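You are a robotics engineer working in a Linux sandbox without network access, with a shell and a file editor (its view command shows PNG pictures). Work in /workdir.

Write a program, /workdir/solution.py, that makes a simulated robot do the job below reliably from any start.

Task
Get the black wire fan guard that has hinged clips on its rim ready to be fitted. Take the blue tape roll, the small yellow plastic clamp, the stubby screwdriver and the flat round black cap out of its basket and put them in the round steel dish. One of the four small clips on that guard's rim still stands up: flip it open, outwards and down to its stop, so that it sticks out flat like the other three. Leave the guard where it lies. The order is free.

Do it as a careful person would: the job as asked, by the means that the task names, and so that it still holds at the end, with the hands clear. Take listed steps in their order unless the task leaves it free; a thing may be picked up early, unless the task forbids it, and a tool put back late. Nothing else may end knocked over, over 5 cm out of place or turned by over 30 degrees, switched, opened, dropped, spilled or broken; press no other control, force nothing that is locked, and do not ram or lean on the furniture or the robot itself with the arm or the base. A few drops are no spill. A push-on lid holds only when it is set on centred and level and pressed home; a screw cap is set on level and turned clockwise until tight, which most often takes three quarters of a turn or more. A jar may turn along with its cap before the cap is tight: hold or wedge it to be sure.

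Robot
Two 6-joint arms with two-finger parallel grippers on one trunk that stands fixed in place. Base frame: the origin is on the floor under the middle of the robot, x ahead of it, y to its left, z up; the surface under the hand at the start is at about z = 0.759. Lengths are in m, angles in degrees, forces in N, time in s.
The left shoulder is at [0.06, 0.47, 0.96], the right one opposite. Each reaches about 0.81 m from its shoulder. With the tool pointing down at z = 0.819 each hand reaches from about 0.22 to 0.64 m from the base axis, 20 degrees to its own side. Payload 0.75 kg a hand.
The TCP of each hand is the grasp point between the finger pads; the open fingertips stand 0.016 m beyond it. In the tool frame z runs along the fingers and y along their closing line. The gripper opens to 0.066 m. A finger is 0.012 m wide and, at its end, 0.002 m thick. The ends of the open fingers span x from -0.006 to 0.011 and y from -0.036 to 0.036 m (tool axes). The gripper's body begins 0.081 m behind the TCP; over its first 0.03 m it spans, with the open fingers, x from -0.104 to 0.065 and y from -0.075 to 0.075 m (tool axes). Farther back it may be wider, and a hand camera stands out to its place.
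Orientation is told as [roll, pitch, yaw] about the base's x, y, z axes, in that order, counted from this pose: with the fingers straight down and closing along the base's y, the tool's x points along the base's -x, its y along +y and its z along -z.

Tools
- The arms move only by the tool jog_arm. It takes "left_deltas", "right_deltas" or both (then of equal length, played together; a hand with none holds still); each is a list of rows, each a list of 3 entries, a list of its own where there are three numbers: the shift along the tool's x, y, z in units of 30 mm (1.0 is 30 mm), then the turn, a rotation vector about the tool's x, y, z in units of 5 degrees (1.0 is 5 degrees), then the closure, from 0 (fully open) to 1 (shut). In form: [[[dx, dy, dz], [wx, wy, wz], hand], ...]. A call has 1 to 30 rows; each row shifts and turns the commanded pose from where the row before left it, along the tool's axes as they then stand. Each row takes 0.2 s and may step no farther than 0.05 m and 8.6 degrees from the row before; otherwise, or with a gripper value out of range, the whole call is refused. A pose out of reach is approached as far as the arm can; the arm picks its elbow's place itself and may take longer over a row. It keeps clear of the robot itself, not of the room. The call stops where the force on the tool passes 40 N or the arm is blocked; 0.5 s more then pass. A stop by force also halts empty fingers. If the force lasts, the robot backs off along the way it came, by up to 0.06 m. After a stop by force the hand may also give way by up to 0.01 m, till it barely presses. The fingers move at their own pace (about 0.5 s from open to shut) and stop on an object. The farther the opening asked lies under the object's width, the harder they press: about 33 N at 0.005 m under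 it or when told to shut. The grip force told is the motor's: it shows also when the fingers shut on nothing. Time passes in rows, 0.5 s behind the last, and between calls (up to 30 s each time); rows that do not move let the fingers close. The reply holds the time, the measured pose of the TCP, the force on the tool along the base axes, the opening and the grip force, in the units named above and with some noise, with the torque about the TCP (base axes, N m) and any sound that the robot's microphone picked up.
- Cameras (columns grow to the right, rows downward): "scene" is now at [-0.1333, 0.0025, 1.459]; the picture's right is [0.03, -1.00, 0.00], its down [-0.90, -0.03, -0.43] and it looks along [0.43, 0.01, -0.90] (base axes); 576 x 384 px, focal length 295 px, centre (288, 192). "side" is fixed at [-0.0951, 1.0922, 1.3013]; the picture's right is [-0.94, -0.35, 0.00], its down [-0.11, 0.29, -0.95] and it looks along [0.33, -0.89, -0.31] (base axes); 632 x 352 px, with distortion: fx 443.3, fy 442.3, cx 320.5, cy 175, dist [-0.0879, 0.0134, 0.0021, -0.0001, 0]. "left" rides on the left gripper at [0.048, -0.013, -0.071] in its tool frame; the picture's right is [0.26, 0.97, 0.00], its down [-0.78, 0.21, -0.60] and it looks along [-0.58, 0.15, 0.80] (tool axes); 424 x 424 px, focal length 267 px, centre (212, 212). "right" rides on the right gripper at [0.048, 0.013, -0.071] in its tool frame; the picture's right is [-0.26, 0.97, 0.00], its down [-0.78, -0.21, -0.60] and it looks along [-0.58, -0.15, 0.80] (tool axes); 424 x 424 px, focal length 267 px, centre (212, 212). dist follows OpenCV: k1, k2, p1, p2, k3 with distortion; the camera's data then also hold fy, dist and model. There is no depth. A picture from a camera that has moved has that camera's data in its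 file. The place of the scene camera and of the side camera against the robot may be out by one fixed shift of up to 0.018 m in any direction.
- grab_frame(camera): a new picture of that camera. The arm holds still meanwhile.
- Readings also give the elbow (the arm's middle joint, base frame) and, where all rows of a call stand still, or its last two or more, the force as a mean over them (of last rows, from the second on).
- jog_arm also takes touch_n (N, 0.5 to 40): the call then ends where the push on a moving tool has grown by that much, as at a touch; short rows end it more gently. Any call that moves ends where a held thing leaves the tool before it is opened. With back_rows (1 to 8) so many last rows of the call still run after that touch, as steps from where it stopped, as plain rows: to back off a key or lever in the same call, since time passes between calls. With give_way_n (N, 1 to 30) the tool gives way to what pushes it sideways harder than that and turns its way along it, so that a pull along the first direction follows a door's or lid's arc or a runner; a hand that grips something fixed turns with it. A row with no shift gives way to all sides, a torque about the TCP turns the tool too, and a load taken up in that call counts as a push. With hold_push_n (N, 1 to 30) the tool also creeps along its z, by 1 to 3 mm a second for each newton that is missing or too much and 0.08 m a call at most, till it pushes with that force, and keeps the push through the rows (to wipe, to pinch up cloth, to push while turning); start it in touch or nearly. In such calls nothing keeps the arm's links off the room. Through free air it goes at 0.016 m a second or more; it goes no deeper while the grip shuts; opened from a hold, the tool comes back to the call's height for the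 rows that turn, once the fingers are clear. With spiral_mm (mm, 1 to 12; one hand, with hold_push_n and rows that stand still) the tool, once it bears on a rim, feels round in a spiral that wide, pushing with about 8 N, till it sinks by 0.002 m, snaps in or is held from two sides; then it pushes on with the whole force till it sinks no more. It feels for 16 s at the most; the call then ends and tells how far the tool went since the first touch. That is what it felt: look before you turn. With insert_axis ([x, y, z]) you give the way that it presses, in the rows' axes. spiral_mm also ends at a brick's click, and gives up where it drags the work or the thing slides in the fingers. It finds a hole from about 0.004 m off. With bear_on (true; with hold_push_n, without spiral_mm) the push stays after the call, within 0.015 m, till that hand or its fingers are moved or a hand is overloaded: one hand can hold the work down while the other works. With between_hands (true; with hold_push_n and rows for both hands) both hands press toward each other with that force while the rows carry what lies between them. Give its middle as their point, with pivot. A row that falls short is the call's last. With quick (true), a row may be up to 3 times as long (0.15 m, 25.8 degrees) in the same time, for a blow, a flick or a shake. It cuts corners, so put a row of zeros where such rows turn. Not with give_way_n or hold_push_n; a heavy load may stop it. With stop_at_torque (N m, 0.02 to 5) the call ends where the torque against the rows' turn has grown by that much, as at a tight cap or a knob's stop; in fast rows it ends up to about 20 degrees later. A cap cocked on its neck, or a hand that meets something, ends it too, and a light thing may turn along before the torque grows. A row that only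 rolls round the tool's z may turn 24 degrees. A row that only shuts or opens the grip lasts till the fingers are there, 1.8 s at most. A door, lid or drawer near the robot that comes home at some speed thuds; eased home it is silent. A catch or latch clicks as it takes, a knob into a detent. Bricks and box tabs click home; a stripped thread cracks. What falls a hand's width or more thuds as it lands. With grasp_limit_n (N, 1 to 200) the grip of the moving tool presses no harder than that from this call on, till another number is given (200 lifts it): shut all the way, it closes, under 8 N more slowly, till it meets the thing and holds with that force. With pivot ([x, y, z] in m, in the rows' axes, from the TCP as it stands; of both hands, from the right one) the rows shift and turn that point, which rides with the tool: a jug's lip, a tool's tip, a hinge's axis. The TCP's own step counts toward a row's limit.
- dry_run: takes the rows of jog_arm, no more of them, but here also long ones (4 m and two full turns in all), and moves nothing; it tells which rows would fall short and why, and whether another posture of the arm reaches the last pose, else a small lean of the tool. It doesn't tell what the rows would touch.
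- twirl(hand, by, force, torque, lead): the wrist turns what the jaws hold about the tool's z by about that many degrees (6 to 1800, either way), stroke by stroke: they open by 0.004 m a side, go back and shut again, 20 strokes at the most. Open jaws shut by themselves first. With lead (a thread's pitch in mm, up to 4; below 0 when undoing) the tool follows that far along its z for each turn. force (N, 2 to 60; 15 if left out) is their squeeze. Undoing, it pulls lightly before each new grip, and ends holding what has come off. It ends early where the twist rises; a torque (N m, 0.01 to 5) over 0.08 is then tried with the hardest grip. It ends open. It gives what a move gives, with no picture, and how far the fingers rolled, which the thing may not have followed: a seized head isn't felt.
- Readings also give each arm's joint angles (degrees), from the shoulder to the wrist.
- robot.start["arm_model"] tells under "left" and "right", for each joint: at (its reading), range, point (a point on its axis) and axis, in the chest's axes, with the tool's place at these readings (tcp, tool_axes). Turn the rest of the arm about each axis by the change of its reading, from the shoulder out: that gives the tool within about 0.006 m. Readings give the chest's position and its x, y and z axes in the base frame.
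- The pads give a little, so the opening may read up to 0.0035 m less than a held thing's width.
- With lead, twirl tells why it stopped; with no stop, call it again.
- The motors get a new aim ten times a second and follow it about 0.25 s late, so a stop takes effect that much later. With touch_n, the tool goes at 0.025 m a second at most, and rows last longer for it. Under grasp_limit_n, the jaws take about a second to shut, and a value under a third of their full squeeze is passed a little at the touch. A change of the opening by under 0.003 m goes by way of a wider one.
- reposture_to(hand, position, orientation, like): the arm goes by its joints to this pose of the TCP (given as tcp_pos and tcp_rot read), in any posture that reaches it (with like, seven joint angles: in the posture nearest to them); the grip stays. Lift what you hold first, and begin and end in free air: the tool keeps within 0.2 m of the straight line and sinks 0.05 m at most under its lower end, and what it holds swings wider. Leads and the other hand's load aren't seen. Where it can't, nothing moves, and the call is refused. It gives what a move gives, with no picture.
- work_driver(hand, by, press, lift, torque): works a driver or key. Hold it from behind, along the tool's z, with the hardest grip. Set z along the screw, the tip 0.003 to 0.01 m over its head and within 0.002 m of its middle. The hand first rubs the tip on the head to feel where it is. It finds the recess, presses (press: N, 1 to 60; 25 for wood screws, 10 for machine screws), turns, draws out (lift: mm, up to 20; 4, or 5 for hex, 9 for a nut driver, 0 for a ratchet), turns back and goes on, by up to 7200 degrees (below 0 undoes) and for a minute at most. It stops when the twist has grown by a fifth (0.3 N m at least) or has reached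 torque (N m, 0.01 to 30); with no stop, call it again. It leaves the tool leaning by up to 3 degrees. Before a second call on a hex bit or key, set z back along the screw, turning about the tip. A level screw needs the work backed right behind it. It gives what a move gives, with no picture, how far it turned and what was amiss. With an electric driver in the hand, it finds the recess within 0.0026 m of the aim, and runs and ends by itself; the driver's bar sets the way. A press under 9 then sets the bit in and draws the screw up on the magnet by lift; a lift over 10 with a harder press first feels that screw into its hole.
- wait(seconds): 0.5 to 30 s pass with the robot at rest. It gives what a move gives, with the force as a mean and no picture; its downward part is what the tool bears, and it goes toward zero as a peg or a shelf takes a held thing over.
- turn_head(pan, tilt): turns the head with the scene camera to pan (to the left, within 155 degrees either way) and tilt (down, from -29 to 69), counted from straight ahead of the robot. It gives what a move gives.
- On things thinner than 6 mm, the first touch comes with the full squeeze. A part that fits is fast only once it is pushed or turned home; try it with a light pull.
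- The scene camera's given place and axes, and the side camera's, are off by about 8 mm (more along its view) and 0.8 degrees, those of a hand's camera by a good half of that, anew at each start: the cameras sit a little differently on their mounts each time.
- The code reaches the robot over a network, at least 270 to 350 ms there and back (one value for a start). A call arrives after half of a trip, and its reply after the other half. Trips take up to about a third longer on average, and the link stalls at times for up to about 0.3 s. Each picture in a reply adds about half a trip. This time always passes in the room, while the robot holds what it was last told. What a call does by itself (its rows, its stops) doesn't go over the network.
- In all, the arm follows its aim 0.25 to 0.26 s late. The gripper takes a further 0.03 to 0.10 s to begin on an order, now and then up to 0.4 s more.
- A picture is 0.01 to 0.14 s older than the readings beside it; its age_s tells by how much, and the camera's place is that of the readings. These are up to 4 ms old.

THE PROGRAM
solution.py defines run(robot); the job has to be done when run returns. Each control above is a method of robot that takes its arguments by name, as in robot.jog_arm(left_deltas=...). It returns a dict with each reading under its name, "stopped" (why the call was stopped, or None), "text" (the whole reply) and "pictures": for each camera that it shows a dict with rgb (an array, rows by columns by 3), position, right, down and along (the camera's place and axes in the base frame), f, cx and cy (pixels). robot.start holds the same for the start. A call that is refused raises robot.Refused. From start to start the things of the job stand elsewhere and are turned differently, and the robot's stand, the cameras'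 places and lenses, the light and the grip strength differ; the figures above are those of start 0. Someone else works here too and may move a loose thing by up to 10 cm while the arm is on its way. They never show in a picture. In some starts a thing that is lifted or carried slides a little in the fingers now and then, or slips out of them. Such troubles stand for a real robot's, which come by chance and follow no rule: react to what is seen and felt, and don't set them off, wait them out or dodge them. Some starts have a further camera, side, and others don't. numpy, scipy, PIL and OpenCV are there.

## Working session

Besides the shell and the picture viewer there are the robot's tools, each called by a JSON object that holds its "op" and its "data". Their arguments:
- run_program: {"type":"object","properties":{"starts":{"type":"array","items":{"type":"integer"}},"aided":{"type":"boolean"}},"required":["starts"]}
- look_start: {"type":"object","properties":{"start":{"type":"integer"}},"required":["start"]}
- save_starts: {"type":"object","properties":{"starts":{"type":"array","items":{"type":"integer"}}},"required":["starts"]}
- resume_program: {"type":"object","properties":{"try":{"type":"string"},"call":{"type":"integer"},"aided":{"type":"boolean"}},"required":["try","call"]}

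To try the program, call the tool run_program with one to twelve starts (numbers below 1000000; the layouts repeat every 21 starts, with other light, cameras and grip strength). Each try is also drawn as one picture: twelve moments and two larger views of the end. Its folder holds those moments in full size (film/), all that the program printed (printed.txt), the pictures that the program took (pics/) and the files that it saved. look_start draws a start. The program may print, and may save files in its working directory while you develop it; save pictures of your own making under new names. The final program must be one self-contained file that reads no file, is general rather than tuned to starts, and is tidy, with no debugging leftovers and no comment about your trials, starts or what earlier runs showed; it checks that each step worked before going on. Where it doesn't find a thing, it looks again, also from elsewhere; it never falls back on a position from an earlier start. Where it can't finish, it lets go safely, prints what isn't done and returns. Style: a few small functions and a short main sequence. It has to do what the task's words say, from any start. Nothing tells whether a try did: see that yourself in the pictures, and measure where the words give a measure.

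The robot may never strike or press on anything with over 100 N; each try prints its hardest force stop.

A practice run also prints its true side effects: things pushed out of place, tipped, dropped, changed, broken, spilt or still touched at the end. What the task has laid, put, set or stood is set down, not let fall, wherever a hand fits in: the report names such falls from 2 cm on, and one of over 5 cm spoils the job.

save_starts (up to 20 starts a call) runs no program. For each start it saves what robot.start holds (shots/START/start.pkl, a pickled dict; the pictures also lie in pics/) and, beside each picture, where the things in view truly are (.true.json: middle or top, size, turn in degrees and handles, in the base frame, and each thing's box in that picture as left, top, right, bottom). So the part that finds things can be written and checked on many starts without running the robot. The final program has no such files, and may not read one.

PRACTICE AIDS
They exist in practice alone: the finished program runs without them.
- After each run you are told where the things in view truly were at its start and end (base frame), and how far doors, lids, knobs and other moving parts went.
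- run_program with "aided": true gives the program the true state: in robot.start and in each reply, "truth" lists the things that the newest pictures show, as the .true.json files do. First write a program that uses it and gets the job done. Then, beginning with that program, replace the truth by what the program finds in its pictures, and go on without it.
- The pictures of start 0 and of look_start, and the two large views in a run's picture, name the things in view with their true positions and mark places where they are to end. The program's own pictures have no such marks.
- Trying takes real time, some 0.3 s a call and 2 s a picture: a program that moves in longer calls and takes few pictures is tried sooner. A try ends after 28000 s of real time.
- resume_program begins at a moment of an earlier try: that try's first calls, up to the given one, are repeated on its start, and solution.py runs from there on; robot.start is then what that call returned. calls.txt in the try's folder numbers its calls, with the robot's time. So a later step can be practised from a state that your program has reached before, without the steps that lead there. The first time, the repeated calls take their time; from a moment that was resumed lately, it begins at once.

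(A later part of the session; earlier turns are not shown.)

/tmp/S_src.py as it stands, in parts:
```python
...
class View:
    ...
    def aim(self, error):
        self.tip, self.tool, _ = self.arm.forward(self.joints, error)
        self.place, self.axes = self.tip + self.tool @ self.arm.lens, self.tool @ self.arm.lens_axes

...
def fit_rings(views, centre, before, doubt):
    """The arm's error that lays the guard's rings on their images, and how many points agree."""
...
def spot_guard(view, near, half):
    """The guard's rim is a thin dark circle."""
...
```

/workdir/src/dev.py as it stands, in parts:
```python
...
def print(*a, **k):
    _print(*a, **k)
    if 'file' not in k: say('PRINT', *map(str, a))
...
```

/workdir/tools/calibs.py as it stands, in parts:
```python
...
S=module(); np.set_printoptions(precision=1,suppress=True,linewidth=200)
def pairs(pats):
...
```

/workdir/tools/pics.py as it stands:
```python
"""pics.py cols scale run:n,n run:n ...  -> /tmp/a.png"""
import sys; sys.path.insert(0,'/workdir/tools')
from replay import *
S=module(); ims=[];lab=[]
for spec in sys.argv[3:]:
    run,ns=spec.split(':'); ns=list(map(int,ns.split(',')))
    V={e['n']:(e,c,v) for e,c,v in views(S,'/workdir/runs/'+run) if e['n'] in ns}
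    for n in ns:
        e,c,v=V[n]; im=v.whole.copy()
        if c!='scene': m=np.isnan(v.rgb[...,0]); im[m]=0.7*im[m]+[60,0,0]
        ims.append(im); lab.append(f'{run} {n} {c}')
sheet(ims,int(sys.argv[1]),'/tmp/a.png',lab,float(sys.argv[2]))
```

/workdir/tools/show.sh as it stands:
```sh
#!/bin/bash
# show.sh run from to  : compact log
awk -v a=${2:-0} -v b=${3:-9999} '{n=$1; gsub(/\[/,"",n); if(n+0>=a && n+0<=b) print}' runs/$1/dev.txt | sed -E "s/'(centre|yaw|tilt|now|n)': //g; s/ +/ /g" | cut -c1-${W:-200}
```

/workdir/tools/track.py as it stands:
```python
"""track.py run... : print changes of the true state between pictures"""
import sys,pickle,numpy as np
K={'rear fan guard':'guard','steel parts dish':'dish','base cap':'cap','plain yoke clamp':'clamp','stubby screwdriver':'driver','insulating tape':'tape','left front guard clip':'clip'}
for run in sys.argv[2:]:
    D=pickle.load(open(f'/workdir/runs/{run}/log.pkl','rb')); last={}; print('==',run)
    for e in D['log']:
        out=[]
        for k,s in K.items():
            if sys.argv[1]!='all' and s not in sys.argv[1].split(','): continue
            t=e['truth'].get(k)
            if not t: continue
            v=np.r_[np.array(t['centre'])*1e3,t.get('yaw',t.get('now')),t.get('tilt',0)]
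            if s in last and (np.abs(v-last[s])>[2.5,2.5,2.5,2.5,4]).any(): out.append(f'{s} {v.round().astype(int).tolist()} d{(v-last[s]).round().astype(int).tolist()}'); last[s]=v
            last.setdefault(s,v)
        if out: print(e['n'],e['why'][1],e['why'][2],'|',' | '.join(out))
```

View /tmp/a.png

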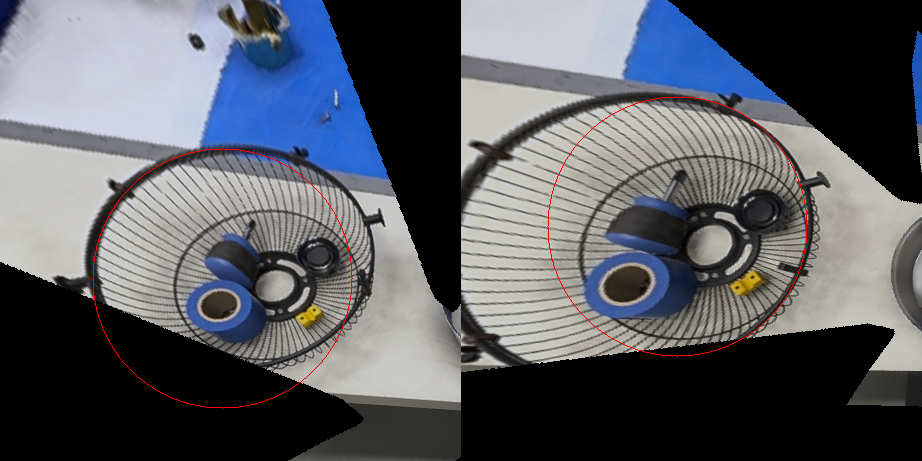

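```bash
cd /workdir && export OMP_NUM_THREADS=1; cat > /tmp/t.py <<'X'
import sys; sys.path.insert(0,'/workdir/tools')
from calibs import *
np.set_printoptions(precision=3,suppress=True,linewidth=200)
for run,c,arm,V,guard,T in pairs(['013_start20']):
    if c!='right': continue
    L=np.arange(-5,6)*0.03; M=np.zeros((11,11)); t0=time.time(); P={}
    for i,a in enumerate(L):
        for j,b in enumerate(L):
            fs=[]
            for v in V: v.aim(np.r_[a,b,0,0,0]); fs.append(S.spot_guard(v,guard,0.1))
            M[i,j]=sum(f[1] for f in fs); P[i,j]=fs
    print(M.round(2),time.time()-t0)
    for k in np.argsort(-M.ravel())[:4]:
        i,j=divmod(k,11); seen=max(P[i,j],key=lambda f:f[1])[0]; err=np.r_[L[i],L[j],guard-seen,0]
        for _ in range(2): err,ag=S.fit_rings(V,guard,err,[0.03,0.03,0.05,0.05,0.005])
        print(L[i],L[j],P[i,j],ag,np.degrees(err[:2]),err[2:])
X
python3 /tmp/t.py; grep -h "CAL " runs/01[03]_start*/dev.txt | sed -E 's/.*CAL ([a-z]+) \[[^]]*\] \[([^]]*)\] \[([^]]*)\].*/\1 \2 \3/' | awk '{printf "%s %.1f %.1f | %.0f %.0f %.0f;  ", substr($1,1,1),$2,$3,$4*1000,$5*1000,$6*1000} NR%4==0{print ""}'
```

```text
[[0.38 0.46 0.37 0.41 0.54 0.61 0.94 0.76 0.75 0.66 0.32]
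 [0.39 0.48 0.41 0.46 0.63 0.6  0.8  0.83 0.76 0.69 0.29]
 [0.42 0.49 0.47 0.47 0.51 0.57 0.69 0.7  0.7  0.56 0.47]
 [0.44 0.47 0.43 0.42 0.49 0.55 0.6  0.67 0.63 0.45 0.47]
 [0.42 0.43 0.39 0.44 0.5  0.49 0.53 0.6  0.6  0.42 0.38]
 [0.44 0.46 0.44 0.45 0.47 0.45 0.47 0.54 0.39 0.39 0.41]
 [0.44 0.46 0.46 0.46 0.49 0.4  0.42 0.46 0.36 0.38 0.37]
 [0.46 0.45 0.49 0.46 0.45 0.4  0.44 0.33 0.36 0.3  0.36]
 [0.33 0.45 0.46 0.42 0.42 0.4  0.31 0.33 0.34 0.34 0.31]
 [0.28 0.44 0.42 0.42 0.36 0.32 0.31 0.3  0.32 0.32 0.33]
 [0.26 0.36 0.38 0.39 0.33 0.3  0.3  0.29 0.29 0.31 0.31]] 4.691284418106079
-0.15 0.03 [(array([0.442, 0.214]), 0.46042561531066895), (array([0.438, 0.216]), 0.4781213104724884)] 450 [-8.531  1.868] [-0.024  0.03  -0.004]
-0.12 0.06 [(array([0.404, 0.19 ]), 0.36107560992240906), (array([0.416, 0.202]), 0.4677649736404419)] 450 [-8.531  1.869] [-0.024  0.03  -0.004]
-0.12 0.03 [(array([0.422, 0.214]), 0.4793785810470581), (array([0.426, 0.234]), 0.3225283920764923)] 450 [-8.531  1.869] [-0.024  0.03  -0.004]
-0.12 0.09 [(array([0.39 , 0.166]), 0.3400309085845947), (array([0.402, 0.176]), 0.42418840527534485)] 450 [-8.531  1.869] [-0.024  0.03  -0.004]
r 1.4 -1.3 | 12 2 6;  l -0.7 -1.4 | -1 11 0;  r 1.5 -1.2 | 14 1 6;  l -1.0 -1.1 | 0 7 0;  
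r -0.1 -0.8 | 2 -0 -2;  l 2.6 -1.3 | 17 9 3;  r 3.7 -1.6 | 7 3 4;  l 0.6 -1.1 | 12 18 0;  
r 0.2 1.3 | -5 -6 1;  l -0.1 0.8 | 10 -8 1;  r -4.1 0.3 | -22 -3 1;  l 1.8 1.0 | -10 -8 1;  
r -4.2 -0.1 | -24 -4 -3;  l 1.7 0.6 | -14 -7 0;  r 0.8 0.3 | 42 6 0;  l -2.3 -0.6 | 15 0 1;  
r 1.2 2.9 | 16 -21 5;  l 2.1 -0.4 | -6 5 0;  r 1.4 2.4 | 15 -25 4;  l 2.2 -0.2 | -4 3 1;  
r 1.3 2.9 | 18 -18 5;  l 2.3 -0.1 | -3 5 2;  r 1.4 2.3 | 14 -24 4;  l 2.0 -0.4 | -5 5 0;  
r 1.6 3.1 | 19 -19 7;  l 2.2 0.0 | -2 4 2;  r 1.4 2.4 | 15 -23 4;  l 1.7 -0.1 | -6 2 2;  
r 1.2 3.2 | 17 -17 7;  l 2.5 -0.2 | -2 6 0;  r 1.3 2.4 | 14 -23 4;  l 2.2 -0.1 | -4 5 2;  
r 1.2 3.3 | 17 -17 7;  l 2.3 -0.5 | -4 7 0;  r 1.3 2.5 | 14 -23 4;  l 1.8 -0.9 | -9 6 0;  
r 1.5 2.7 | 16 -22 5;  l 1.9 -0.4 | -6 4 1;  r 1.5 3.1 | 18 -20 6;  l 2.0 -0.5 | -6 5 1;  
r 0.4 1.0 | 20 10 0;  l 2.4 0.7 | 19 26 -1;  r 3.1 -0.5 | 22 10 2;  l -2.3 -2.4 | -9 8 1;  
r 2.9 -0.4 | 20 11 2;  l -0.8 0.0 | 13 -0 1;  r -0.8 -3.5 | -36 10 -4;  l 1.1 -1.6 | -12 16 0;  
r -0.6 -3.7 | -36 7 -4;  l 0.9 -1.7 | -13 16 0;  r -0.2 -1.2 | 5 1 1;  l 2.3 0.4 | 18 16 1;  
r -0.2 -0.7 | -8 -1 -1;  l -0.1 -0.9 | -13 -0 2;  r -0.2 -0.7 | -8 0 -1;  l 0.3 -1.2 | -12 4 1;  
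r -0.3 -0.9 | -9 -2 -2;  l 1.2 -1.5 | -9 10 0;  r -0.4 -0.4 | 18 -21 4;  l 0.7 2.7 | 22 -8 0;  
r -0.4 -0.5 | 18 -20 4;  l 0.6 3.3 | 25 -10 0;  r 2.9 -1.6 | 12 11 3;  l 3.4 -1.4 | 7 33 2;  
r 1.0 3.1 | 17 -19 6;  l 2.0 -0.4 | -6 4 1;  r 1.2 3.2 | 18 -18 7;  l 2.3 -0.2 | -2 4 1;  
r 1.3 3.2 | 19 -18 7;  l 2.4 -0.4 | -3 6 0;  r 1.3 3.2 | 19 -18 6;  l 2.3 -0.1 | -1 4 1;  
r 3.4 -0.7 | 2 -9 3;  l -1.6 -1.7 | -18 -6 2;  r 1.8 -0.2 | 6 -30 -0;  l -2.0 0.8 | -6 -32 -0;  
r -4.1 -1.3 | -10 12 -1;  l 1.0 0.4 | 4 8 0;  r 1.8 -1.3 | 11 7 6;  l 5.5 0.0 | 11 23 6;  
r 3.1 3.2 | 79 16 12;  l -0.2 -3.5 | -16 4 1;  r -0.1 1.6 | 31 -55 20;  l 0.2 -3.5 | -14 6 1;  
r -2.1 3.0 | 10 -75 34;  r -3.4 1.5 | -33 -20 42;  l -0.2 -3.3 | -13 4 1;  r -2.5 2.1 | -36 4 42;  
l -0.1 -3.1 | -12 2 2;  r -2.1 4.7 | -39 7 61;  l 0.2 -3.7 | -15 7 2;  l -0.4 -3.6 | -16 3 2;  
r -1.0 -3.5 | -36 10 -4;  l 1.1 -1.6 | -12 16 0;  r -0.5 -3.5 | -37 8 -3;  l 0.9 -1.4 | -11 14 0;  
r 1.4 -1.6 | 3 -13 3;  l 2.7 0.3 | 27 -2 0;  r -0.4 -0.6 | -7 5 -1;  l 2.9 -0.7 | 6 24 1;  
r -0.3 -0.8 | -10 -1 -2;  l 0.2 -1.2 | -14 2 2;  r -0.4 -0.6 | -10 0 -1;  l 0.1 -1.7 | -17 5 1;  
```

```bash
cd /workdir && export OMP_NUM_THREADS=1; W=190 tools/show.sh 013_start6 10 26 | grep -v seek; echo; grep -hE "^\[(19|2[0-4]) .* mv" runs/013_start{2,5,8}/dev.txt | sed -E 's/ +/ /g' | cut -c1-170
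```

```text
[10 22s] dish ([ 0.414 -0.43 ] 0.7665) [2. 0.] {[0.401, -0.419, 0.78], 49.0, 0, 10}
[11 27s] mv r [ 0.328 -0.193 0.857 -0.794 0. ] err [ 1.2 -3.3 -1.7] [0.1 0.2] gap 0.0659 0.0 F (-10.2 -11.2 -0.6) elb 106
[12 27s] rings 59 [ 2.1988 -0.8911 8.0756 0.5523 0.621 ]
[12 27s] mark 262.0 105 0.5492 {[0.327, -0.201, 0.815], 0.0, 12}
[13 30s] mv r [ 0.354 -0.193 0.836 6.039 0. ] err [ 0.9 3. -0.3] [-0.1 0. ] gap 0.0 18.6 F (1.8 2.6 6.2) elb 103
[14 31s] mv r [ 0.354 -0.193 0.819 6.039 0. ] err [ 0.1 -0.2 0.3] [-0.2 -0. ] gap 0.0 18.3 F (0.2 3.9 5.9) elb 105
[15 36s] mv r [ 0.349 -0.227 0.793 6.039 0. ] err [-0.2 -1. 0.2] [ 0. -0.1] gap 0.0 17.8 F (2.5 2.2 5.9) elb 113
[16 37s] mv r [ 0.349 -0.228 0.852 -0.244 -0.001] err [-0.9 0.1 0.2] [ 0.1 -0.1] gap 0.0 17.8 F (-1.1 0.0 -9.6) elb 110
[17 40s] mv r [ 0.341 -0.196 0.857 -0.757 0. ] err [ 0.4 -1.3 -0.2] [0.2 0.1] gap 0.0659 0.1 F (-7.1 -8.6 1.5) elb 106
[18 40s] rings 57 [ 2.955 -0.0168 0.5944 -0.5877 0.4808]
[18 40s] mark 259.0 105 0.543 {[0.325, -0.209, 0.798], 86.4, 18}
[19 45s] mv r [ 0.268 -0.009 0.857 1.422 0. ] err [ 0.1 -0.1 -2.7] [-0.1 -0.3] gap 0.0659 0.1 F (-7.5 -20.8 -1.2) elb 70
[20 45s] rings 56 [11.8144 5.9367 -3.6111 -4.9336 -1.0963]
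[20 45s] mark 141.0 105 0.6631 {[0.325, -0.209, 0.798], 86.4, 20}
[21 50s] mv r [ 0.28 -0.52 0.979 -0. 0. ] err [ 0.2 0.5 -0.6] [-0. 0.] gap 0.0659 0.0 F (-9.4 3.5 -6.9) elb 128
[22 55s] mv l [ 0.345 0.014 0.92 -1.306 0. ] err [-2.6 -1.4 -6.4] [ 0.2 -1. ] gap 0.0659 0.1 F (-14.8 25.9 -5.9) elb 51
[24 57s] mv l [ 0.308 -0.013 0.9 -0.806 0. ] err [ 2.6 -0.7 -2.6] [-0.3 -0.2] gap 0.0659 0.1 F (0.8 -0.1 5.4) elb 50
[25 57s] rings 289 [46.6841 5.268 14.5819 7.9085 0.3605]
[25 57s] rings 289 [0.1983 0.0954 0.081 0.0126 0.0106]
[25 57s] CAL left [ 0.0501 -0.0141 -0.0748] [2.6862 0.3073] [ 0.0267 -0.0021 0.0004]
[26 61s] mv l [0.388 0.036 0.857 0.131 0.4 ] err [0.1 0.9 1.1] [-0.1 -0.3] gap 0.0659 0.0 F (2.7 -2.2 4.7) elb 79

[19 41s] mv l [0.382 0.082 0.819 6.074 0. ] err [ 0.2 -1. -0. ] [0.4 0.1] gap 0.0 23.2 F (2.8 -3.0 5.9) elb 70
[20 45s] mv l [0.374 0.048 0.793 6.074 0. ] err [0. 0.6 1.6] [-0.2 -0. ] gap 0.0 23.3 F (-0.5 1.4 7.8) elb 62
[21 47s] mv l [ 0.374 0.049 0.852 -0.214 -0.001] err [ 0.2 2. -5.4] [-0.3 -0.4] gap 0.0 23.3 F (-1.9 0.5 -8.7) elb 59
[22 49s] mv l [ 0.368 0.078 0.857 -0.771 0. ] err [-0.8 -0.6 0. ] [ 0.2 -0. ] gap 0.066 0.1 F (13.1 -20.5 -2.3) elb 69
[24 53s] mv l [ 0.45 0.158 0.83 -1.571 0.2 ] err [ 2.2 -1. 5.1] [-0.1 0.8] gap 0.066 0.1 F (-9.5 6.7 2.9) elb 81
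[19 42s] mv l [0.32 0.074 0.819 6.039 0. ] err [ 0.1 -1.1 0.3] [-0. -0.2] gap 0.0 22.9 F (2.8 -5.0 6.2) elb 79
[20 47s] mv l [0.311 0.041 0.793 6.039 0. ] err [ 0.7 -0.7 2.8] [0.1 0.4] gap 0.0 23.1 F (1.2 -0.2 8.6) elb 72
[21 49s] mv l [ 0.312 0.04 0.852 -0.243 0.007] err [-0.2 1.1 -4.2] [-0. 0.1] gap 0.0 22.4 F (-1.5 3.7 -9.4) elb 70
[22 51s] mv l [ 0.306 0.071 0.857 -0.8 0. ] err [-0.5 -0.2 1.4] [ 0.3 -0.1] gap 0.0657 0.1 F (12.0 -20.7 -1.2) elb 78
[24 55s] mv l [ 0.388 0.137 0.83 -1.571 0. ] err [-0.5 -1.4 1.5] [0. 0.4] gap 0.0657 0.1 F (-10.3 8.7 2.9) elb 81
[19 40s] mv l [0.324 0.026 0.819 6.039 0. ] err [0.8 0.4 0.5] [0.1 0. ] gap 0.0 25.6 F (3.8 -5.6 4.8) elb 64
[20 44s] mv l [ 0.314 -0.007 0.793 6.039 0. ] err [-1.1 0.2 1.9] [-0.1 -0.2] gap 0.0 26.2 F (-3.8 5.6 6.0) elb 54
[21 46s] mv l [ 0.313 -0.006 0.852 -0.245 -0.003] err [-2.8 0.3 -2.9] [-0.2 -0.2] gap 0.0 26.0 F (0.3 -1.6 -7.8) elb 51
[22 48s] mv l [ 0.31 0.023 0.857 -0.819 0. ] err [1.5 0.2 2.3] [0.2 0.5] gap 0.0656 0.0 F (12.4 -24.1 -1.4) elb 63
[24 54s] mv l [0.28 0.52 0.979 0. 0. ] err [-2.2 0.1 1. ] [0.1 0.8] gap 0.0656 0.1 F (-1.1 -1.5 -9.7) elb 126
```

```bash
cd /workdir && export OMP_NUM_THREADS=1; grep -n "PRINT" runs/013_start{0,5,9,16}/dev.txt | cut -c1-150; python3 tools/track.py dish,driver 013_start16 2>&1 | cut -c1-2500
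```

```text
runs/013_start0/dev.txt:105:[80 145s] PRINT Trouble: the yellow clamp is not in the fingers
runs/013_start0/dev.txt:300:[235 427s] PRINT Done.
runs/013_start5/dev.txt:182:[144 282s] PRINT Trouble: the fingers do not get down beside the tape roll
runs/013_start5/dev.txt:263:[205 398s] PRINT Done.
runs/013_start9/dev.txt:186:[151 291s] PRINT Trouble: the right arm stopped: stopped in row 8 (right hand): the held thing left the tool; the commande
runs/013_start9/dev.txt:306:[243 470s] PRINT Done.
runs/013_start16/dev.txt:193:[154 283s] PRINT Trouble: the stubby screwdriver does not get down
runs/013_start16/dev.txt:262:[204 380s] PRINT Trouble: not everything that was put in the dish is seen to lie there
runs/013_start16/dev.txt:341:[263 490s] PRINT Trouble: not everything that was put in the dish is seen to lie there
runs/013_start16/dev.txt:364:[278 524s] PRINT Done.
== 013_start16
92 locate advance | driver [442, 213, 779, 1, 0] d[2, 3, 0, 1, 0]
139 locate advance | driver [372, -40, 775, -26, 0] d[-70, -253, -4, -27, 0]
150 put advance | dish [404, -183, 780, 167, 0] d[11, -22, 0, 1, 0] | driver [373, -125, 847, 95, 92] d[1, -85, 72, 121, 92]
164 attempt run | dish [420, -194, 780, 175, 0] d[16, -11, 0, 8, 0] | driver [329, -28, 771, 138, 135] d[-44, 97, -76, 43, 43]
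193 put advance | driver [405, -169, 875, 21, 136] d[76, -141, 104, -117, 1]
204 overlook inspect_dish | driver [406, -173, 793, 20, 135] d[1, -4, -82, -1, -1]
```

```bash
cd /workdir && export OMP_NUM_THREADS=1; W=175 tools/show.sh 013_start16 136 166 | grep -v "seek [byt]"; python3 tools/pics.py 4 1 013_start16:139,150,193,204,263,278 013_start6:12,18
```

```text
[136 249s] mv l [ 0.341 -0.042 0.83 -0.522 0.199] err [ 0.2 -0.2 -4.8] [-0.4 -0.6] gap 0.0387 0.1 F (-1.9 0.6 -8.6) elb 53
[136 249s] PLAN stubby screwdriver (right (0.0 0.0) [ 0.339 -0.041 5.7596] [ 0.383 -0.146 0. ]) (0.2902 0.7553 0.4271)
[137 255s] mv l [0.28 0.52 0.979 0. 0. ] err [-2.1 -2.4 -4.9] [0.3 0.4] gap 0.0658 0.1 F (-10.2 -4.3 -7.4) elb 125
[138 259s] mv r [ 0.339 -0.041 0.83 -0.524 0. ] err [ -1. -7.7 -10.5] [ 0.1 -0.6] gap 0.0658 0.2 F (-10.0 -18.2 1.1) elb 72
[139 259s] seek stubby screwdriver [ 0.339 -0.041 5.7596] 0.05 -> ([ 0.3626 -0.0498 5.8596] 0.938) {[0.372, -0.04, 0.775], -26.0, 0, 139}
[139 259s] PLAN stubby screwdriver (right (0.0 0.0) [ 0.3626 -0.0498 5.8596] [ 0.383 -0.146 0. ]) (0.4179 0.7553 0.4271)
[140 262s] mv r [ 0.363 -0.05 0.83 -0.424 0. ] err [-2.7 2.2 -2.5] [-0.3 0.2] gap 0.0658 0.0 F (-12.5 -17.3 0.3) elb 69
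[141 262s] seek stubby screwdriver [ 0.3626 -0.0498 5.8596] 0.05 -> ([ 0.3618 -0.0506 5.8596] 0.9359) {[0.372, -0.04, 0.775], -26.0, 0, 141}
[142 264s] mv r [ 0.362 -0.051 0.799 5.86 0. ] err [ 1.1 -0.8 0.4] [-0.2 -0. ] gap 0.0528 0.1 F (2.4 4.4 5.0) elb 70
[143 266s] mv r [ 0.362 -0.051 0.785 5.86 0. ] err [-0.1 0.5 1.3] [ 0.2 -0.1] gap 0.0528 0.0 F (2.7 3.1 5.2) elb 70
[144 268s] mv r [ 0.362 -0.051 0.773 5.86 0. ] err [-0. 0.3 1.9] [ 0.2 -0. ] gap 0.0528 0.0 F (2.4 1.8 5.1) elb 71
[145 269s] mv r [ 0.362 -0.051 0.767 5.86 0. ] err [-0.7 0.5 1.5] [ 0.2 -0. ] gap 0.0528 0.0 F (3.3 2.4 4.4) elb 71
[146 270s] mv r [ 0.362 -0.051 0.763 5.86 0. ] err [-0.6 0.3 1.5] [ 0.2 -0. ] gap 0.0528 0.1 F (1.6 3.2 5.1) elb 71
[146 270s] lower right 1.5
[147 272s] grip right 0.0 0.0321
[148 274s] mv r [ 0.361 -0.05 0.868 -0.421 -0. ] err [-1. -1.5 -3.2] [ 0.2 -0.2] gap 0.0334 33.2 F (-0.9 0.0 -9.8) elb 67
[149 276s] mv r [ 0.383 -0.146 0.868 0. 0. ] err [-2.6 1.3 4.4] [ 0.1 -0.1] gap 0.0334 33.3 F (11.5 15.9 -3.6) elb 88
[150 276s] dish ([ 0.414 -0.171] 0.3003) [15. 4.] {[0.404, -0.183, 0.78], 167.0, 0, 150}
[151 279s] mv r [ 0.398 -0.142 0.838 0. 0. ] err [-0.7 4.7 5. ] [-0.2 0.2] gap 0.0334 33.7 F (-12.3 -9.2 5.2) elb 85
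[152 280s] mv r [ 0.398 -0.142 0.824 0. 0. ] err [0.8 1.7 2.2] [-0.4 0.3] gap 0.0334 32.8 F (1.5 6.7 11.9) elb 86
[153 282s] mv r [ 0.398 -0.142 0.812 0. 0. ] err [3.4 3.5 8.2] [-0.3 0.8] gap 0.0334 33.0 F (2.4 7.3 15.1) elb 86
[154 283s] mv r [ 0.398 -0.142 0.82 0. 0. ] err [1.9 0.9 2.5] [0.3 0.5] gap 0.0334 32.8 F (9.3 13.0 -0.6) elb 86
[154 283s] lower right 43.2
[154 283s] PRINT Trouble: the stubby screwdriver does not get down
[155 285s] mv r [ 0.4 -0.141 0.868 0.005 0.008] err [ 0.9 -3.7 -6.3] [ 0.2 -0.2] gap 0.0334 32.5 F (-0.3 -0.6 -10.2) elb 83
[156 287s] mv r [ 0.362 -0.051 0.868 -0.424 0. ] err [ 4.2 -0.6 -0.1] [-0.1 0.2] gap 0.0334 32.8 F (-7.2 -12.4 -0.4) elb 65
[157 289s] mv r [ 0.362 -0.051 0.824 5.86 0. ] err [ 1. -0.3 -0. ] [-0.2 0.3] gap 0.0334 32.8 F (2.3 2.7 4.9) elb 70
[158 290s] mv r [ 0.362 -0.051 0.81 5.86 0. ] err [2.7 1.5 7.1] [0.3 0.2] gap 0.0334 33.2 F (3.9 1.9 11.1) elb 70
[159 292s] mv r [ 0.362 -0.051 0.817 5.86 0. ] err [ 0.6 1.3 -0.2] [0.2 0. ] gap 0.0334 33.3 F (0.2 -1.5 5.1) elb 70
[159 292s] lower right 54.1
[160 293s] grip right 0.0404 0.0405
[161 294s] mv r [ 0.361 -0.049 0.83 -0.42 0.001] err [-0.6 0.1 -2. ] [ 0. -0.1] gap 0.0405 0.1 F (-0.5 -0.7 -9.0) elb 68
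[162 299s] mv r [ 0.28 -0.52 0.979 -0. 0. ] err [-2.4 2.6 0.5] [-0.1 1.1] gap 0.066 0.0 F (2.0 -1.3 -9.0) elb 130
[164 300s] dish ([ 0.424 -0.21 ] 0.6618) [ 74. -210.] {[0.42, -0.194, 0.78], 175.0, 0, 164}
[164 300s] clips [258. 142. 348. 68.]
[164 300s] CHART True (0.4278 0.6618) [0.408 0.172] [ 0.424 -0.21 ] {[0.413, 0.184, 0.784], 1.0, 0, 164} {[0.42, -0.194, 0.78], 175.0, 0, 164}
[165 306s] mv r [0.262 0.014 0.92 0.824 0. ] err [-3.1 -4.7 -9.1] [-0.1 -1. ] gap 0.066 0.1 F (-8.3 -24.2 -4.2) elb 56Traceback (most recent call last):
  File "/workdir/tools/pics.py", line 9, in <module>
    e,c,v=V[n]; im=v.whole.copy()
          ~^^^
KeyError: 278
```

View /tmp/a.png

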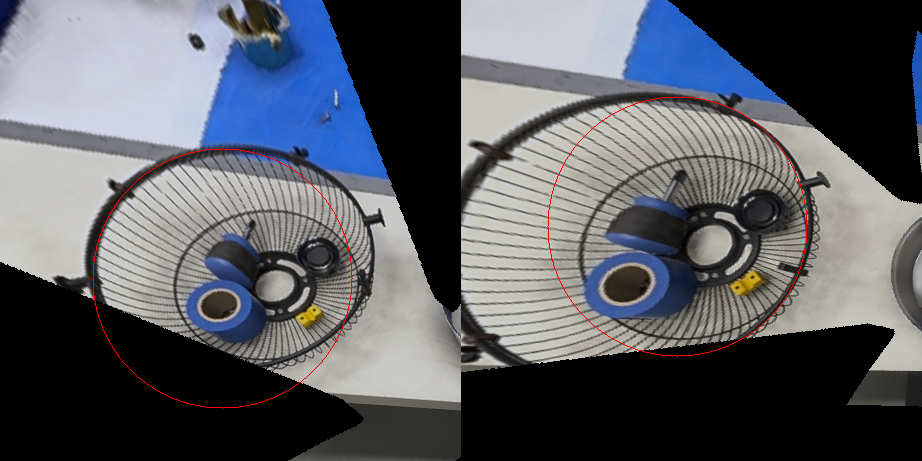

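```bash
cd /workdir && export OMP_NUM_THREADS=1; python3 tools/pics.py 4 1 013_start16:141,150,193,204,263 013_start6:12,18 013_start8:17; W=175 tools/show.sh 013_start16 193 278 | grep -E "seek|PLAN|lower|PRINT" | cut -c1-170
```

```text
[200 375s] lower right 10.2
[204 380s] seek black cap [ 0.426 -0.207 0. ] 0.064 -> ([ 0.4048 -0.1822 0. ] 0.4157) {[0.4, -0.168, 0.777], -34.0, 0, 204}
[204 380s] seek yellow clamp [ 0.426 -0.207 0. ] 0.064 -> ([ 0.4352 -0.1382 5.0742] 0.5611) {[0.434, -0.15, 0.776], -94.0, 0, 204}
[204 380s] seek stubby screwdriver [ 0.426 -0.207 0. ] 0.064 -> ([ 0.398 -0.1942 0.3236] 0.6865) {[0.406, -0.173, 0.793], 20.0, 135, 204}
[204 380s] PRINT Trouble: not everything that was put in the dish is seen to lie there
[213 398s] seek black cap [ 0.426 -0.206 0. ] 0.064 -> ([ 0.4048 -0.1812 0. ] 0.4191) {[0.4, -0.168, 0.777], -34.0, 0, 213}
[213 398s] seek stubby screwdriver [ 0.426 -0.206 0. ] 0.064 -> ([ 0.398 -0.1924 0.3736] 0.6914) {[0.406, -0.173, 0.793], 20.0, 135, 213}
[213 398s] seek yellow clamp [ 0.426 -0.206 0. ] 0.064 -> ([ 0.436 -0.1452 5.0242] 0.5739) {[0.434, -0.15, 0.776], -94.0, 0, 213}
[213 398s] seek tape roll [ 0.426 -0.206 0. ] 0.064 -> ([ 0.3948 -0.1896 0. ] 0.3272) {[0.362, 0.212, 0.773], -89.0, 2, 213}
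[218 410s] seek tape roll [0.408 0.172 0. ] 0.16 -> ([0.358 0.204 0. ] 0.8307) {[0.362, 0.212, 0.773], -89.0, 2, 218}
[218 410s] PLAN tape roll (left (3.1416 0.0) [0.358 0.204 2.3562] [ 0.342 -0.0295 0.7854]) (0.0012 6.4285 0.5377)
[220 413s] seek tape roll [0.358 0.204 2.3562] 0.05 -> ([0.358 0.2052 2.3562] 0.8314) {[0.362, 0.212, 0.773], -89.0, 2, 220}
[225 422s] lower left 1.5
[236 442s] lower left 2.9
[238 445s] PLAN tape roll (right (0.0 0.0) [ 0.342 -0.0295 1.0472] [ 0.4485 -0.2181 1.8326]) (0.0082 0.4583 0.1829)
[241 455s] seek tape roll [ 0.342 -0.0295 1.0472] 0.05 -> ([ 0.362 -0.0375 1.0472] 0.6969) {[0.353, -0.022, 0.768], 173.0, 0, 241}
[241 455s] PLAN tape roll (right (0.0 0.0) [ 0.362 -0.0375 1.0472] [ 0.4485 -0.2181 1.8326]) (0.0028 0.4583 0.1829)
[243 458s] seek tape roll [ 0.362 -0.0375 1.0472] 0.05 -> ([ 0.3612 -0.0375 1.0472] 0.8111) {[0.353, -0.022, 0.768], 173.0, 0, 243}
[248 466s] lower right 1.4
[259 484s] lower right 3.3
[263 490s] seek black cap [ 0.427 -0.208 0. ] 0.064 -> ([ 0.4058 -0.1824 0. ] 0.389) {[0.4, -0.168, 0.777], -34.0, 0, 263}
[263 490s] seek yellow clamp [ 0.427 -0.208 0. ] 0.064 -> ([ 0.437 -0.1456 4.9742] 0.597) {[0.434, -0.15, 0.776], -94.0, 0, 263}
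[263 490s] seek stubby screwdriver [ 0.427 -0.208 0. ] 0.064 -> ([ 0.3978 -0.1924 0.3736] 0.668) {[0.406, -0.173, 0.793], 20.0, 135, 263}
[263 490s] seek tape roll [ 0.427 -0.208 0. ] 0.064 -> ([ 0.4518 -0.2172 0. ] 0.7071) {[0.443, -0.205, 0.782], -136.0, 0, 263}
[263 490s] PRINT Trouble: not everything that was put in the dish is seen to lie there
[272 508s] seek black cap [ 0.427 -0.207 0. ] 0.064 -> ([ 0.405 -0.1822 0. ] 0.3909) {[0.4, -0.168, 0.777], -34.0, 0, 272}
[272 508s] seek stubby screwdriver [ 0.427 -0.207 0. ] 0.064 -> ([ 0.3982 -0.1922 0.3618] 0.6674) {[0.406, -0.173, 0.793], 20.0, 135, 272}
[272 508s] seek tape roll [ 0.427 -0.207 0. ] 0.064 -> ([ 0.4526 -0.217 0. ] 0.7028) {[0.443, -0.205, 0.782], -136.0, 0, 272}
[272 508s] seek yellow clamp [ 0.427 -0.207 0. ] 0.064 -> ([ 0.4378 -0.1454 4.9242] 0.5885) {[0.434, -0.15, 0.776], -94.0, 0, 272}
[278 524s] PRINT Done.
```

View /tmp/a.png

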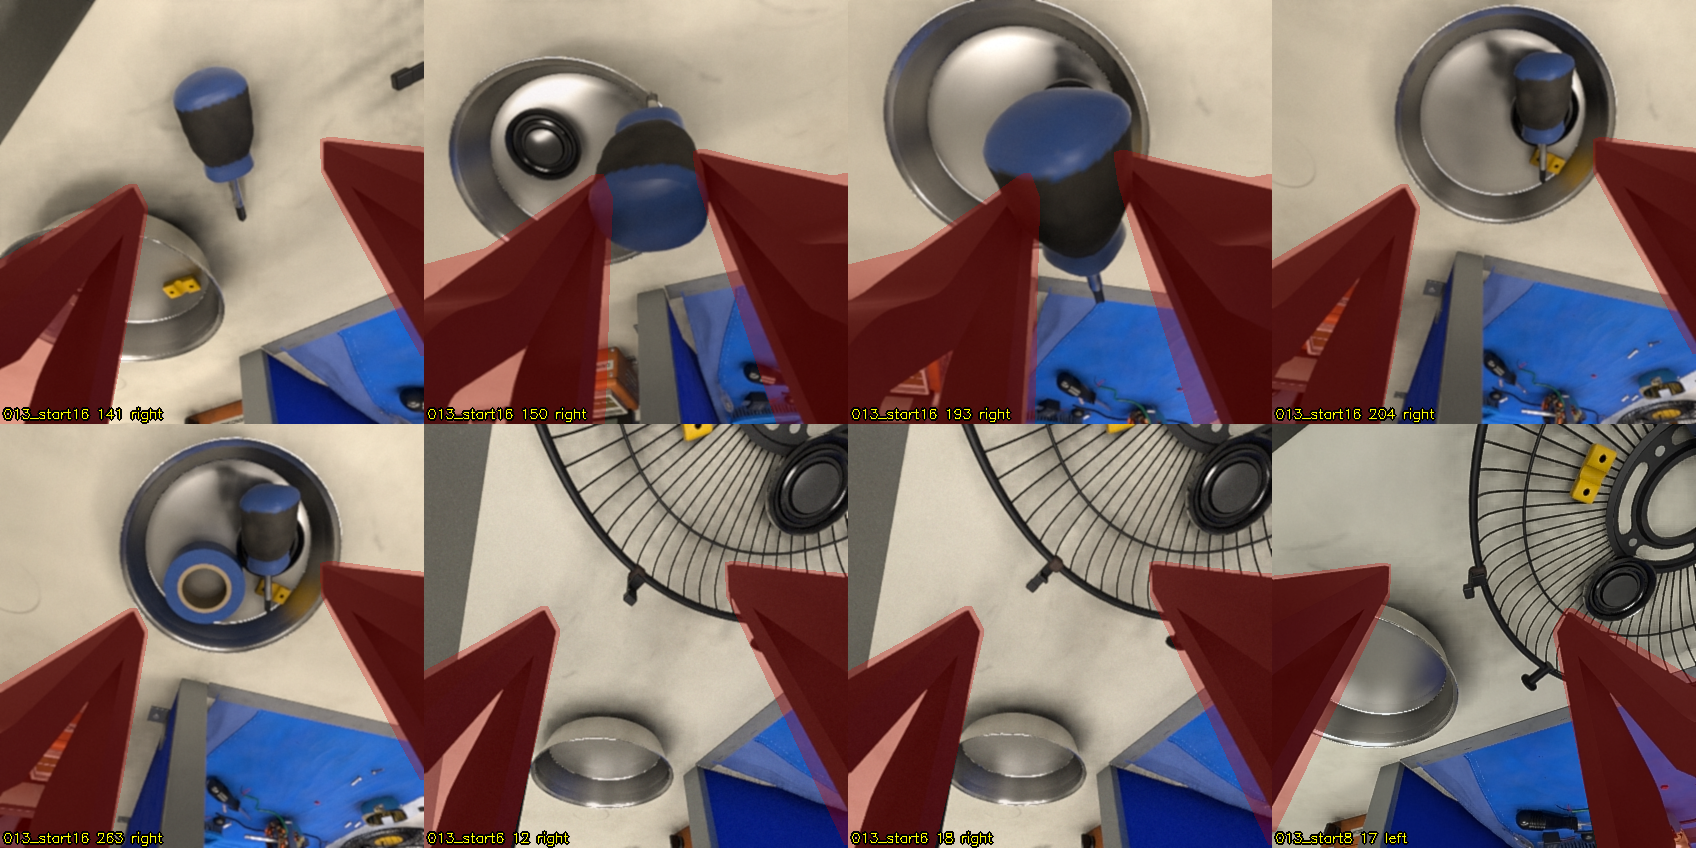

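```bash
cd /workdir && export OMP_NUM_THREADS=1; W=170 tools/show.sh 013_start0 68 82; echo; W=170 tools/show.sh 013_start5 135 145; echo;  W=170 tools/show.sh 013_start9 148 152;  python3 tools/track.py driver 013_start9 | cut -c1-200; python3 tools/track.py tape 013_start5 | cut -c1-200;  python3 tools/track.py clamp 013_start0 | cut -c1-200
```

```text
[68 125s] mv r [ 0.338 -0.196 0.9 0.778 0. ] err [ 1.2 -0.8 -0.5] [0.3 0.2] gap 0.066 0.0 F (-0.5 0.8 -8.7) elb 102
[69 125s] dish ([ 0.358 -0.174] 0.7417) [-1. 1.] {[0.338, -0.155, 0.78], -89.0, 0, 69}
[69 125s] seek black cap [ 0.358 -0.174 0. ] 0.064 -> ([ 0.3304 -0.194 0. ] 0.7985) {[0.311, -0.174, 0.777], -75.0, 0, 69}
[69 125s] PLAN yellow clamp (left (0.0 0.0) [0.33 0.1624 5.3978] [ 0.34 -0.006 4.7416]) (0.003 5.6832 0.075)
[70 129s] mv r [ 0.28 -0.52 0.979 -0. 0. ] err [-3.8 2.4 1.8] [-0.2 0.7] gap 0.066 0.1 F (3.4 1.5 -9.2) elb 130
[71 133s] mv l [ 0.33 0.162 0.83 -0.885 0. ] err [ 0.7 4.4 -2.6] [ 0. -0.6] gap 0.066 0.2 F (-8.6 10.8 0.9) elb 107
[72 133s] seek yellow clamp [0.33 0.1624 5.3978] 0.05 -> ([0.33 0.1624 5.4978] 0.8991) {[0.321, 0.179, 0.767], -45.0, 3, 72}
[73 135s] mv l [0.33 0.162 0.801 5.498 0. ] err [-0.3 0.7 0. ] [-0.2 -0.3] gap 0.032 0.0 F (2.6 -1.8 7.4) elb 108
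[74 137s] mv l [0.33 0.162 0.787 5.498 0. ] err [-0.6 0. -0.6] [0.3 0. ] gap 0.032 0.0 F (2.9 -1.6 5.4) elb 109
[75 138s] mv l [0.33 0.162 0.775 5.498 0. ] err [ 0.4 -0.6 0.3] [0.3 0.2] gap 0.032 0.1 F (0.1 -1.0 5.6) elb 109
[76 140s] mv l [0.33 0.162 0.769 5.498 0. ] err [ 0.5 -0.9 -0.2] [0.3 0.2] gap 0.032 0.0 F (0.4 -3.3 6.0) elb 109
[77 141s] mv l [0.33 0.162 0.765 5.498 0. ] err [ 0.7 -0.7 1. ] [0.3 0.1] gap 0.032 0.0 F (-0.4 -1.9 7.5) elb 109
[78 142s] mv l [0.33 0.162 0.761 5.498 0. ] err [ 0.6 -0.9 3.1] [0.2 0.2] gap 0.032 0.1 F (-5.3 8.4 11.2) elb 109
[79 144s] mv l [0.33 0.162 0.764 5.498 0. ] err [ 0.8 -0.7 1.9] [0. 0.1] gap 0.032 0.1 F (9.7 -9.1 -2.9) elb 109
[79 144s] lower left -0.9
[80 145s] grip left 0.0 0.0
[80 145s] PRINT Trouble: the yellow clamp is not in the fingers
[81 146s] grip left 0.007 0.006
[82 148s] mv l [ 0.33 0.161 0.83 -0.79 0.006] err [ 1.3 -0.9 -1.9] [ 0.1 -0. ] gap 0.006 0.0 F (0.8 -0.4 -10.6) elb 106

[135 264s] mv r [ 0.409 -0.062 0.83 0.006 0.399] err [-0.5 -0.3 -2. ] [ 0.1 -0.1] gap 0.0403 0.1 F (-2.0 -1.8 -8.9) elb 77
[136 266s] mv r [ 0.354 -0.135 0.9 0.851 0. ] err [-1. 0.8 2.3] [-0. 0.4] gap 0.066 0.0 F (-14.0 -13.5 -3.9) elb 82
[137 266s] dish ([ 0.407 -0.102] 0.5227) [ 14. -12.] {[0.425, -0.105, 0.78], 167.0, 0, 137}
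[137 266s] seek black cap [ 0.407 -0.102 0. ] 0.064 -> ([ 0.4282 -0.1188 0. ] 0.7378) {[0.449, -0.122, 0.777], -151.0, 0, 137}
[137 266s] seek yellow clamp [ 0.407 -0.102 0. ] 0.064 -> ([ 0.379 -0.068 5.4478] 0.5013) {[0.396, -0.074, 0.777], -46.0, 0, 137}
[137 266s] seek stubby screwdriver [ 0.407 -0.102 0. ] 0.064 -> ([ 0.4174 -0.0716 3.1416] 0.6809) {[0.417, -0.075, 0.79], -178.0, 1, 137}
[137 266s] PLAN tape roll (left (3.1416 0.0) [0.3004 0.2168 2.3562] [ 0.3035 -0.0205 7.3304]) (0.0128 5.9415 0.1843)
[138 272s] mv r [ 0.28 -0.52 0.979 -0. 0. ] err [0.8 0.2 1. ] [0.5 0.8] gap 0.066 0.1 F (1.1 1.4 -10.2) elb 119
[139 275s] mv l [ 0.284 0.2 0.83 -0.785 0. ] err [ 2.2 3.5 -1.4] [ 0. -0.2] gap 0.0657 0.0 F (-8.7 12.5 1.4) elb 113
[140 275s] seek tape roll [0.3004 0.2168 2.3562] 0.05 -> ([0.2992 0.2176 2.3562] 0.8341) {[0.308, 0.21, 0.773], -89.0, 2, 140}
[141 277s] mv l [0.282 0.201 0.805 5.498 0. ] err [0.9 0.9 0.2] [-0. -0.3] gap 0.0317 0.1 F (3.2 -3.0 6.9) elb 114
[142 279s] mv l [0.282 0.201 0.791 5.498 0. ] err [-0.4 -0.8 0.5] [-0.1 0.2] gap 0.0317 0.0 F (3.5 -2.9 6.9) elb 114
[143 281s] mv l [0.282 0.201 0.779 5.498 0. ] err [ 0. -1.6 5. ] [-0.1 0.6] gap 0.0317 0.5 F (-0.1 -1.3 16.9) elb 115
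[144 282s] mv l [0.282 0.201 0.784 5.498 0. ] err [ 0.4 -2.1 1. ] [-0.1 0.4] gap 0.0317 0.1 F (-7.7 8.2 3.7) elb 114
[144 282s] lower left 15.0
[144 282s] PRINT Trouble: the fingers do not get down beside the tape roll
[145 284s] grip left 0.0387 0.0386

[148 286s] mv r [ 0.337 -0.017 0.767 7.804 0. ] err [0.1 0.3 1. ] [-0.1 -0.1] gap 0.053 0.1 F (1.8 2.1 5.3) elb 64
[149 287s] mv r [ 0.337 -0.017 0.763 7.804 0. ] err [-0.1 -0.2 0.9] [-0.1 -0.1] gap 0.053 0.1 F (1.3 2.6 5.4) elb 65
[149 287s] lower right 0.9
[150 288s] grip right 0.0 0.033
[151 291s] STOPPED stopped in row 8 (right hand): the held thing left the tool; the commanded pose is now the measured one | time_s: 290.8;left_tcp_pos: [0.2887, 0.5151, 
[151 291s] PRINT Trouble: the right arm stopped: stopped in row 8 (right hand): the held thing left the tool; the commanded pose is now the measured one
[152 293s] grip right 0.007 0.0061
== 013_start9
95 locate advance | driver [437, 211, 779, -1, 0] d[-3, 1, 0, -1, 0]
144 locate advance | driver [343, -35, 775, -90, 0] d[-94, -246, -4, -89, 0]
156 attempt run | driver [342, -28, 775, -89, 0] d[-1, 7, 0, 1, 0]
185 put advance | driver [442, -95, 882, -90, 2] d[100, -67, 107, -1, 2]
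199 overlook inspect_dish | driver [445, -97, 790, -89, 1] d[3, -2, -92, 1, -1]
== 013_start5
149 attempt run | tape [311, 178, 773, -100, 1] d[1, -32, 0, -10, -1]
183 locate advance | tape [314, -30, 768, -6, 0] d[3, -208, -5, 94, -1]
194 put advance | tape [415, -128, 869, -5, 1] d[101, -98, 101, 1, 1]
204 overlook inspect_dish | tape [415, -125, 788, -6, 11] d[0, 3, -81, -1, 10]
== 013_start0
85 attempt run | clamp [359, 174, 766, -23, 3] d[39, -6, -1, 22, 0]
119 locate advance | clamp [329, 10, 762, -87, 0] d[-30, -164, -4, -64, -3]
130 put advance | clamp [368, -123, 833, -105, 0] d[39, -133, 71, -18, 0]
140 overlook inspect_dish | clamp [367, -125, 776, -105, 0] d[-1, -2, -57, 0, 0]
```

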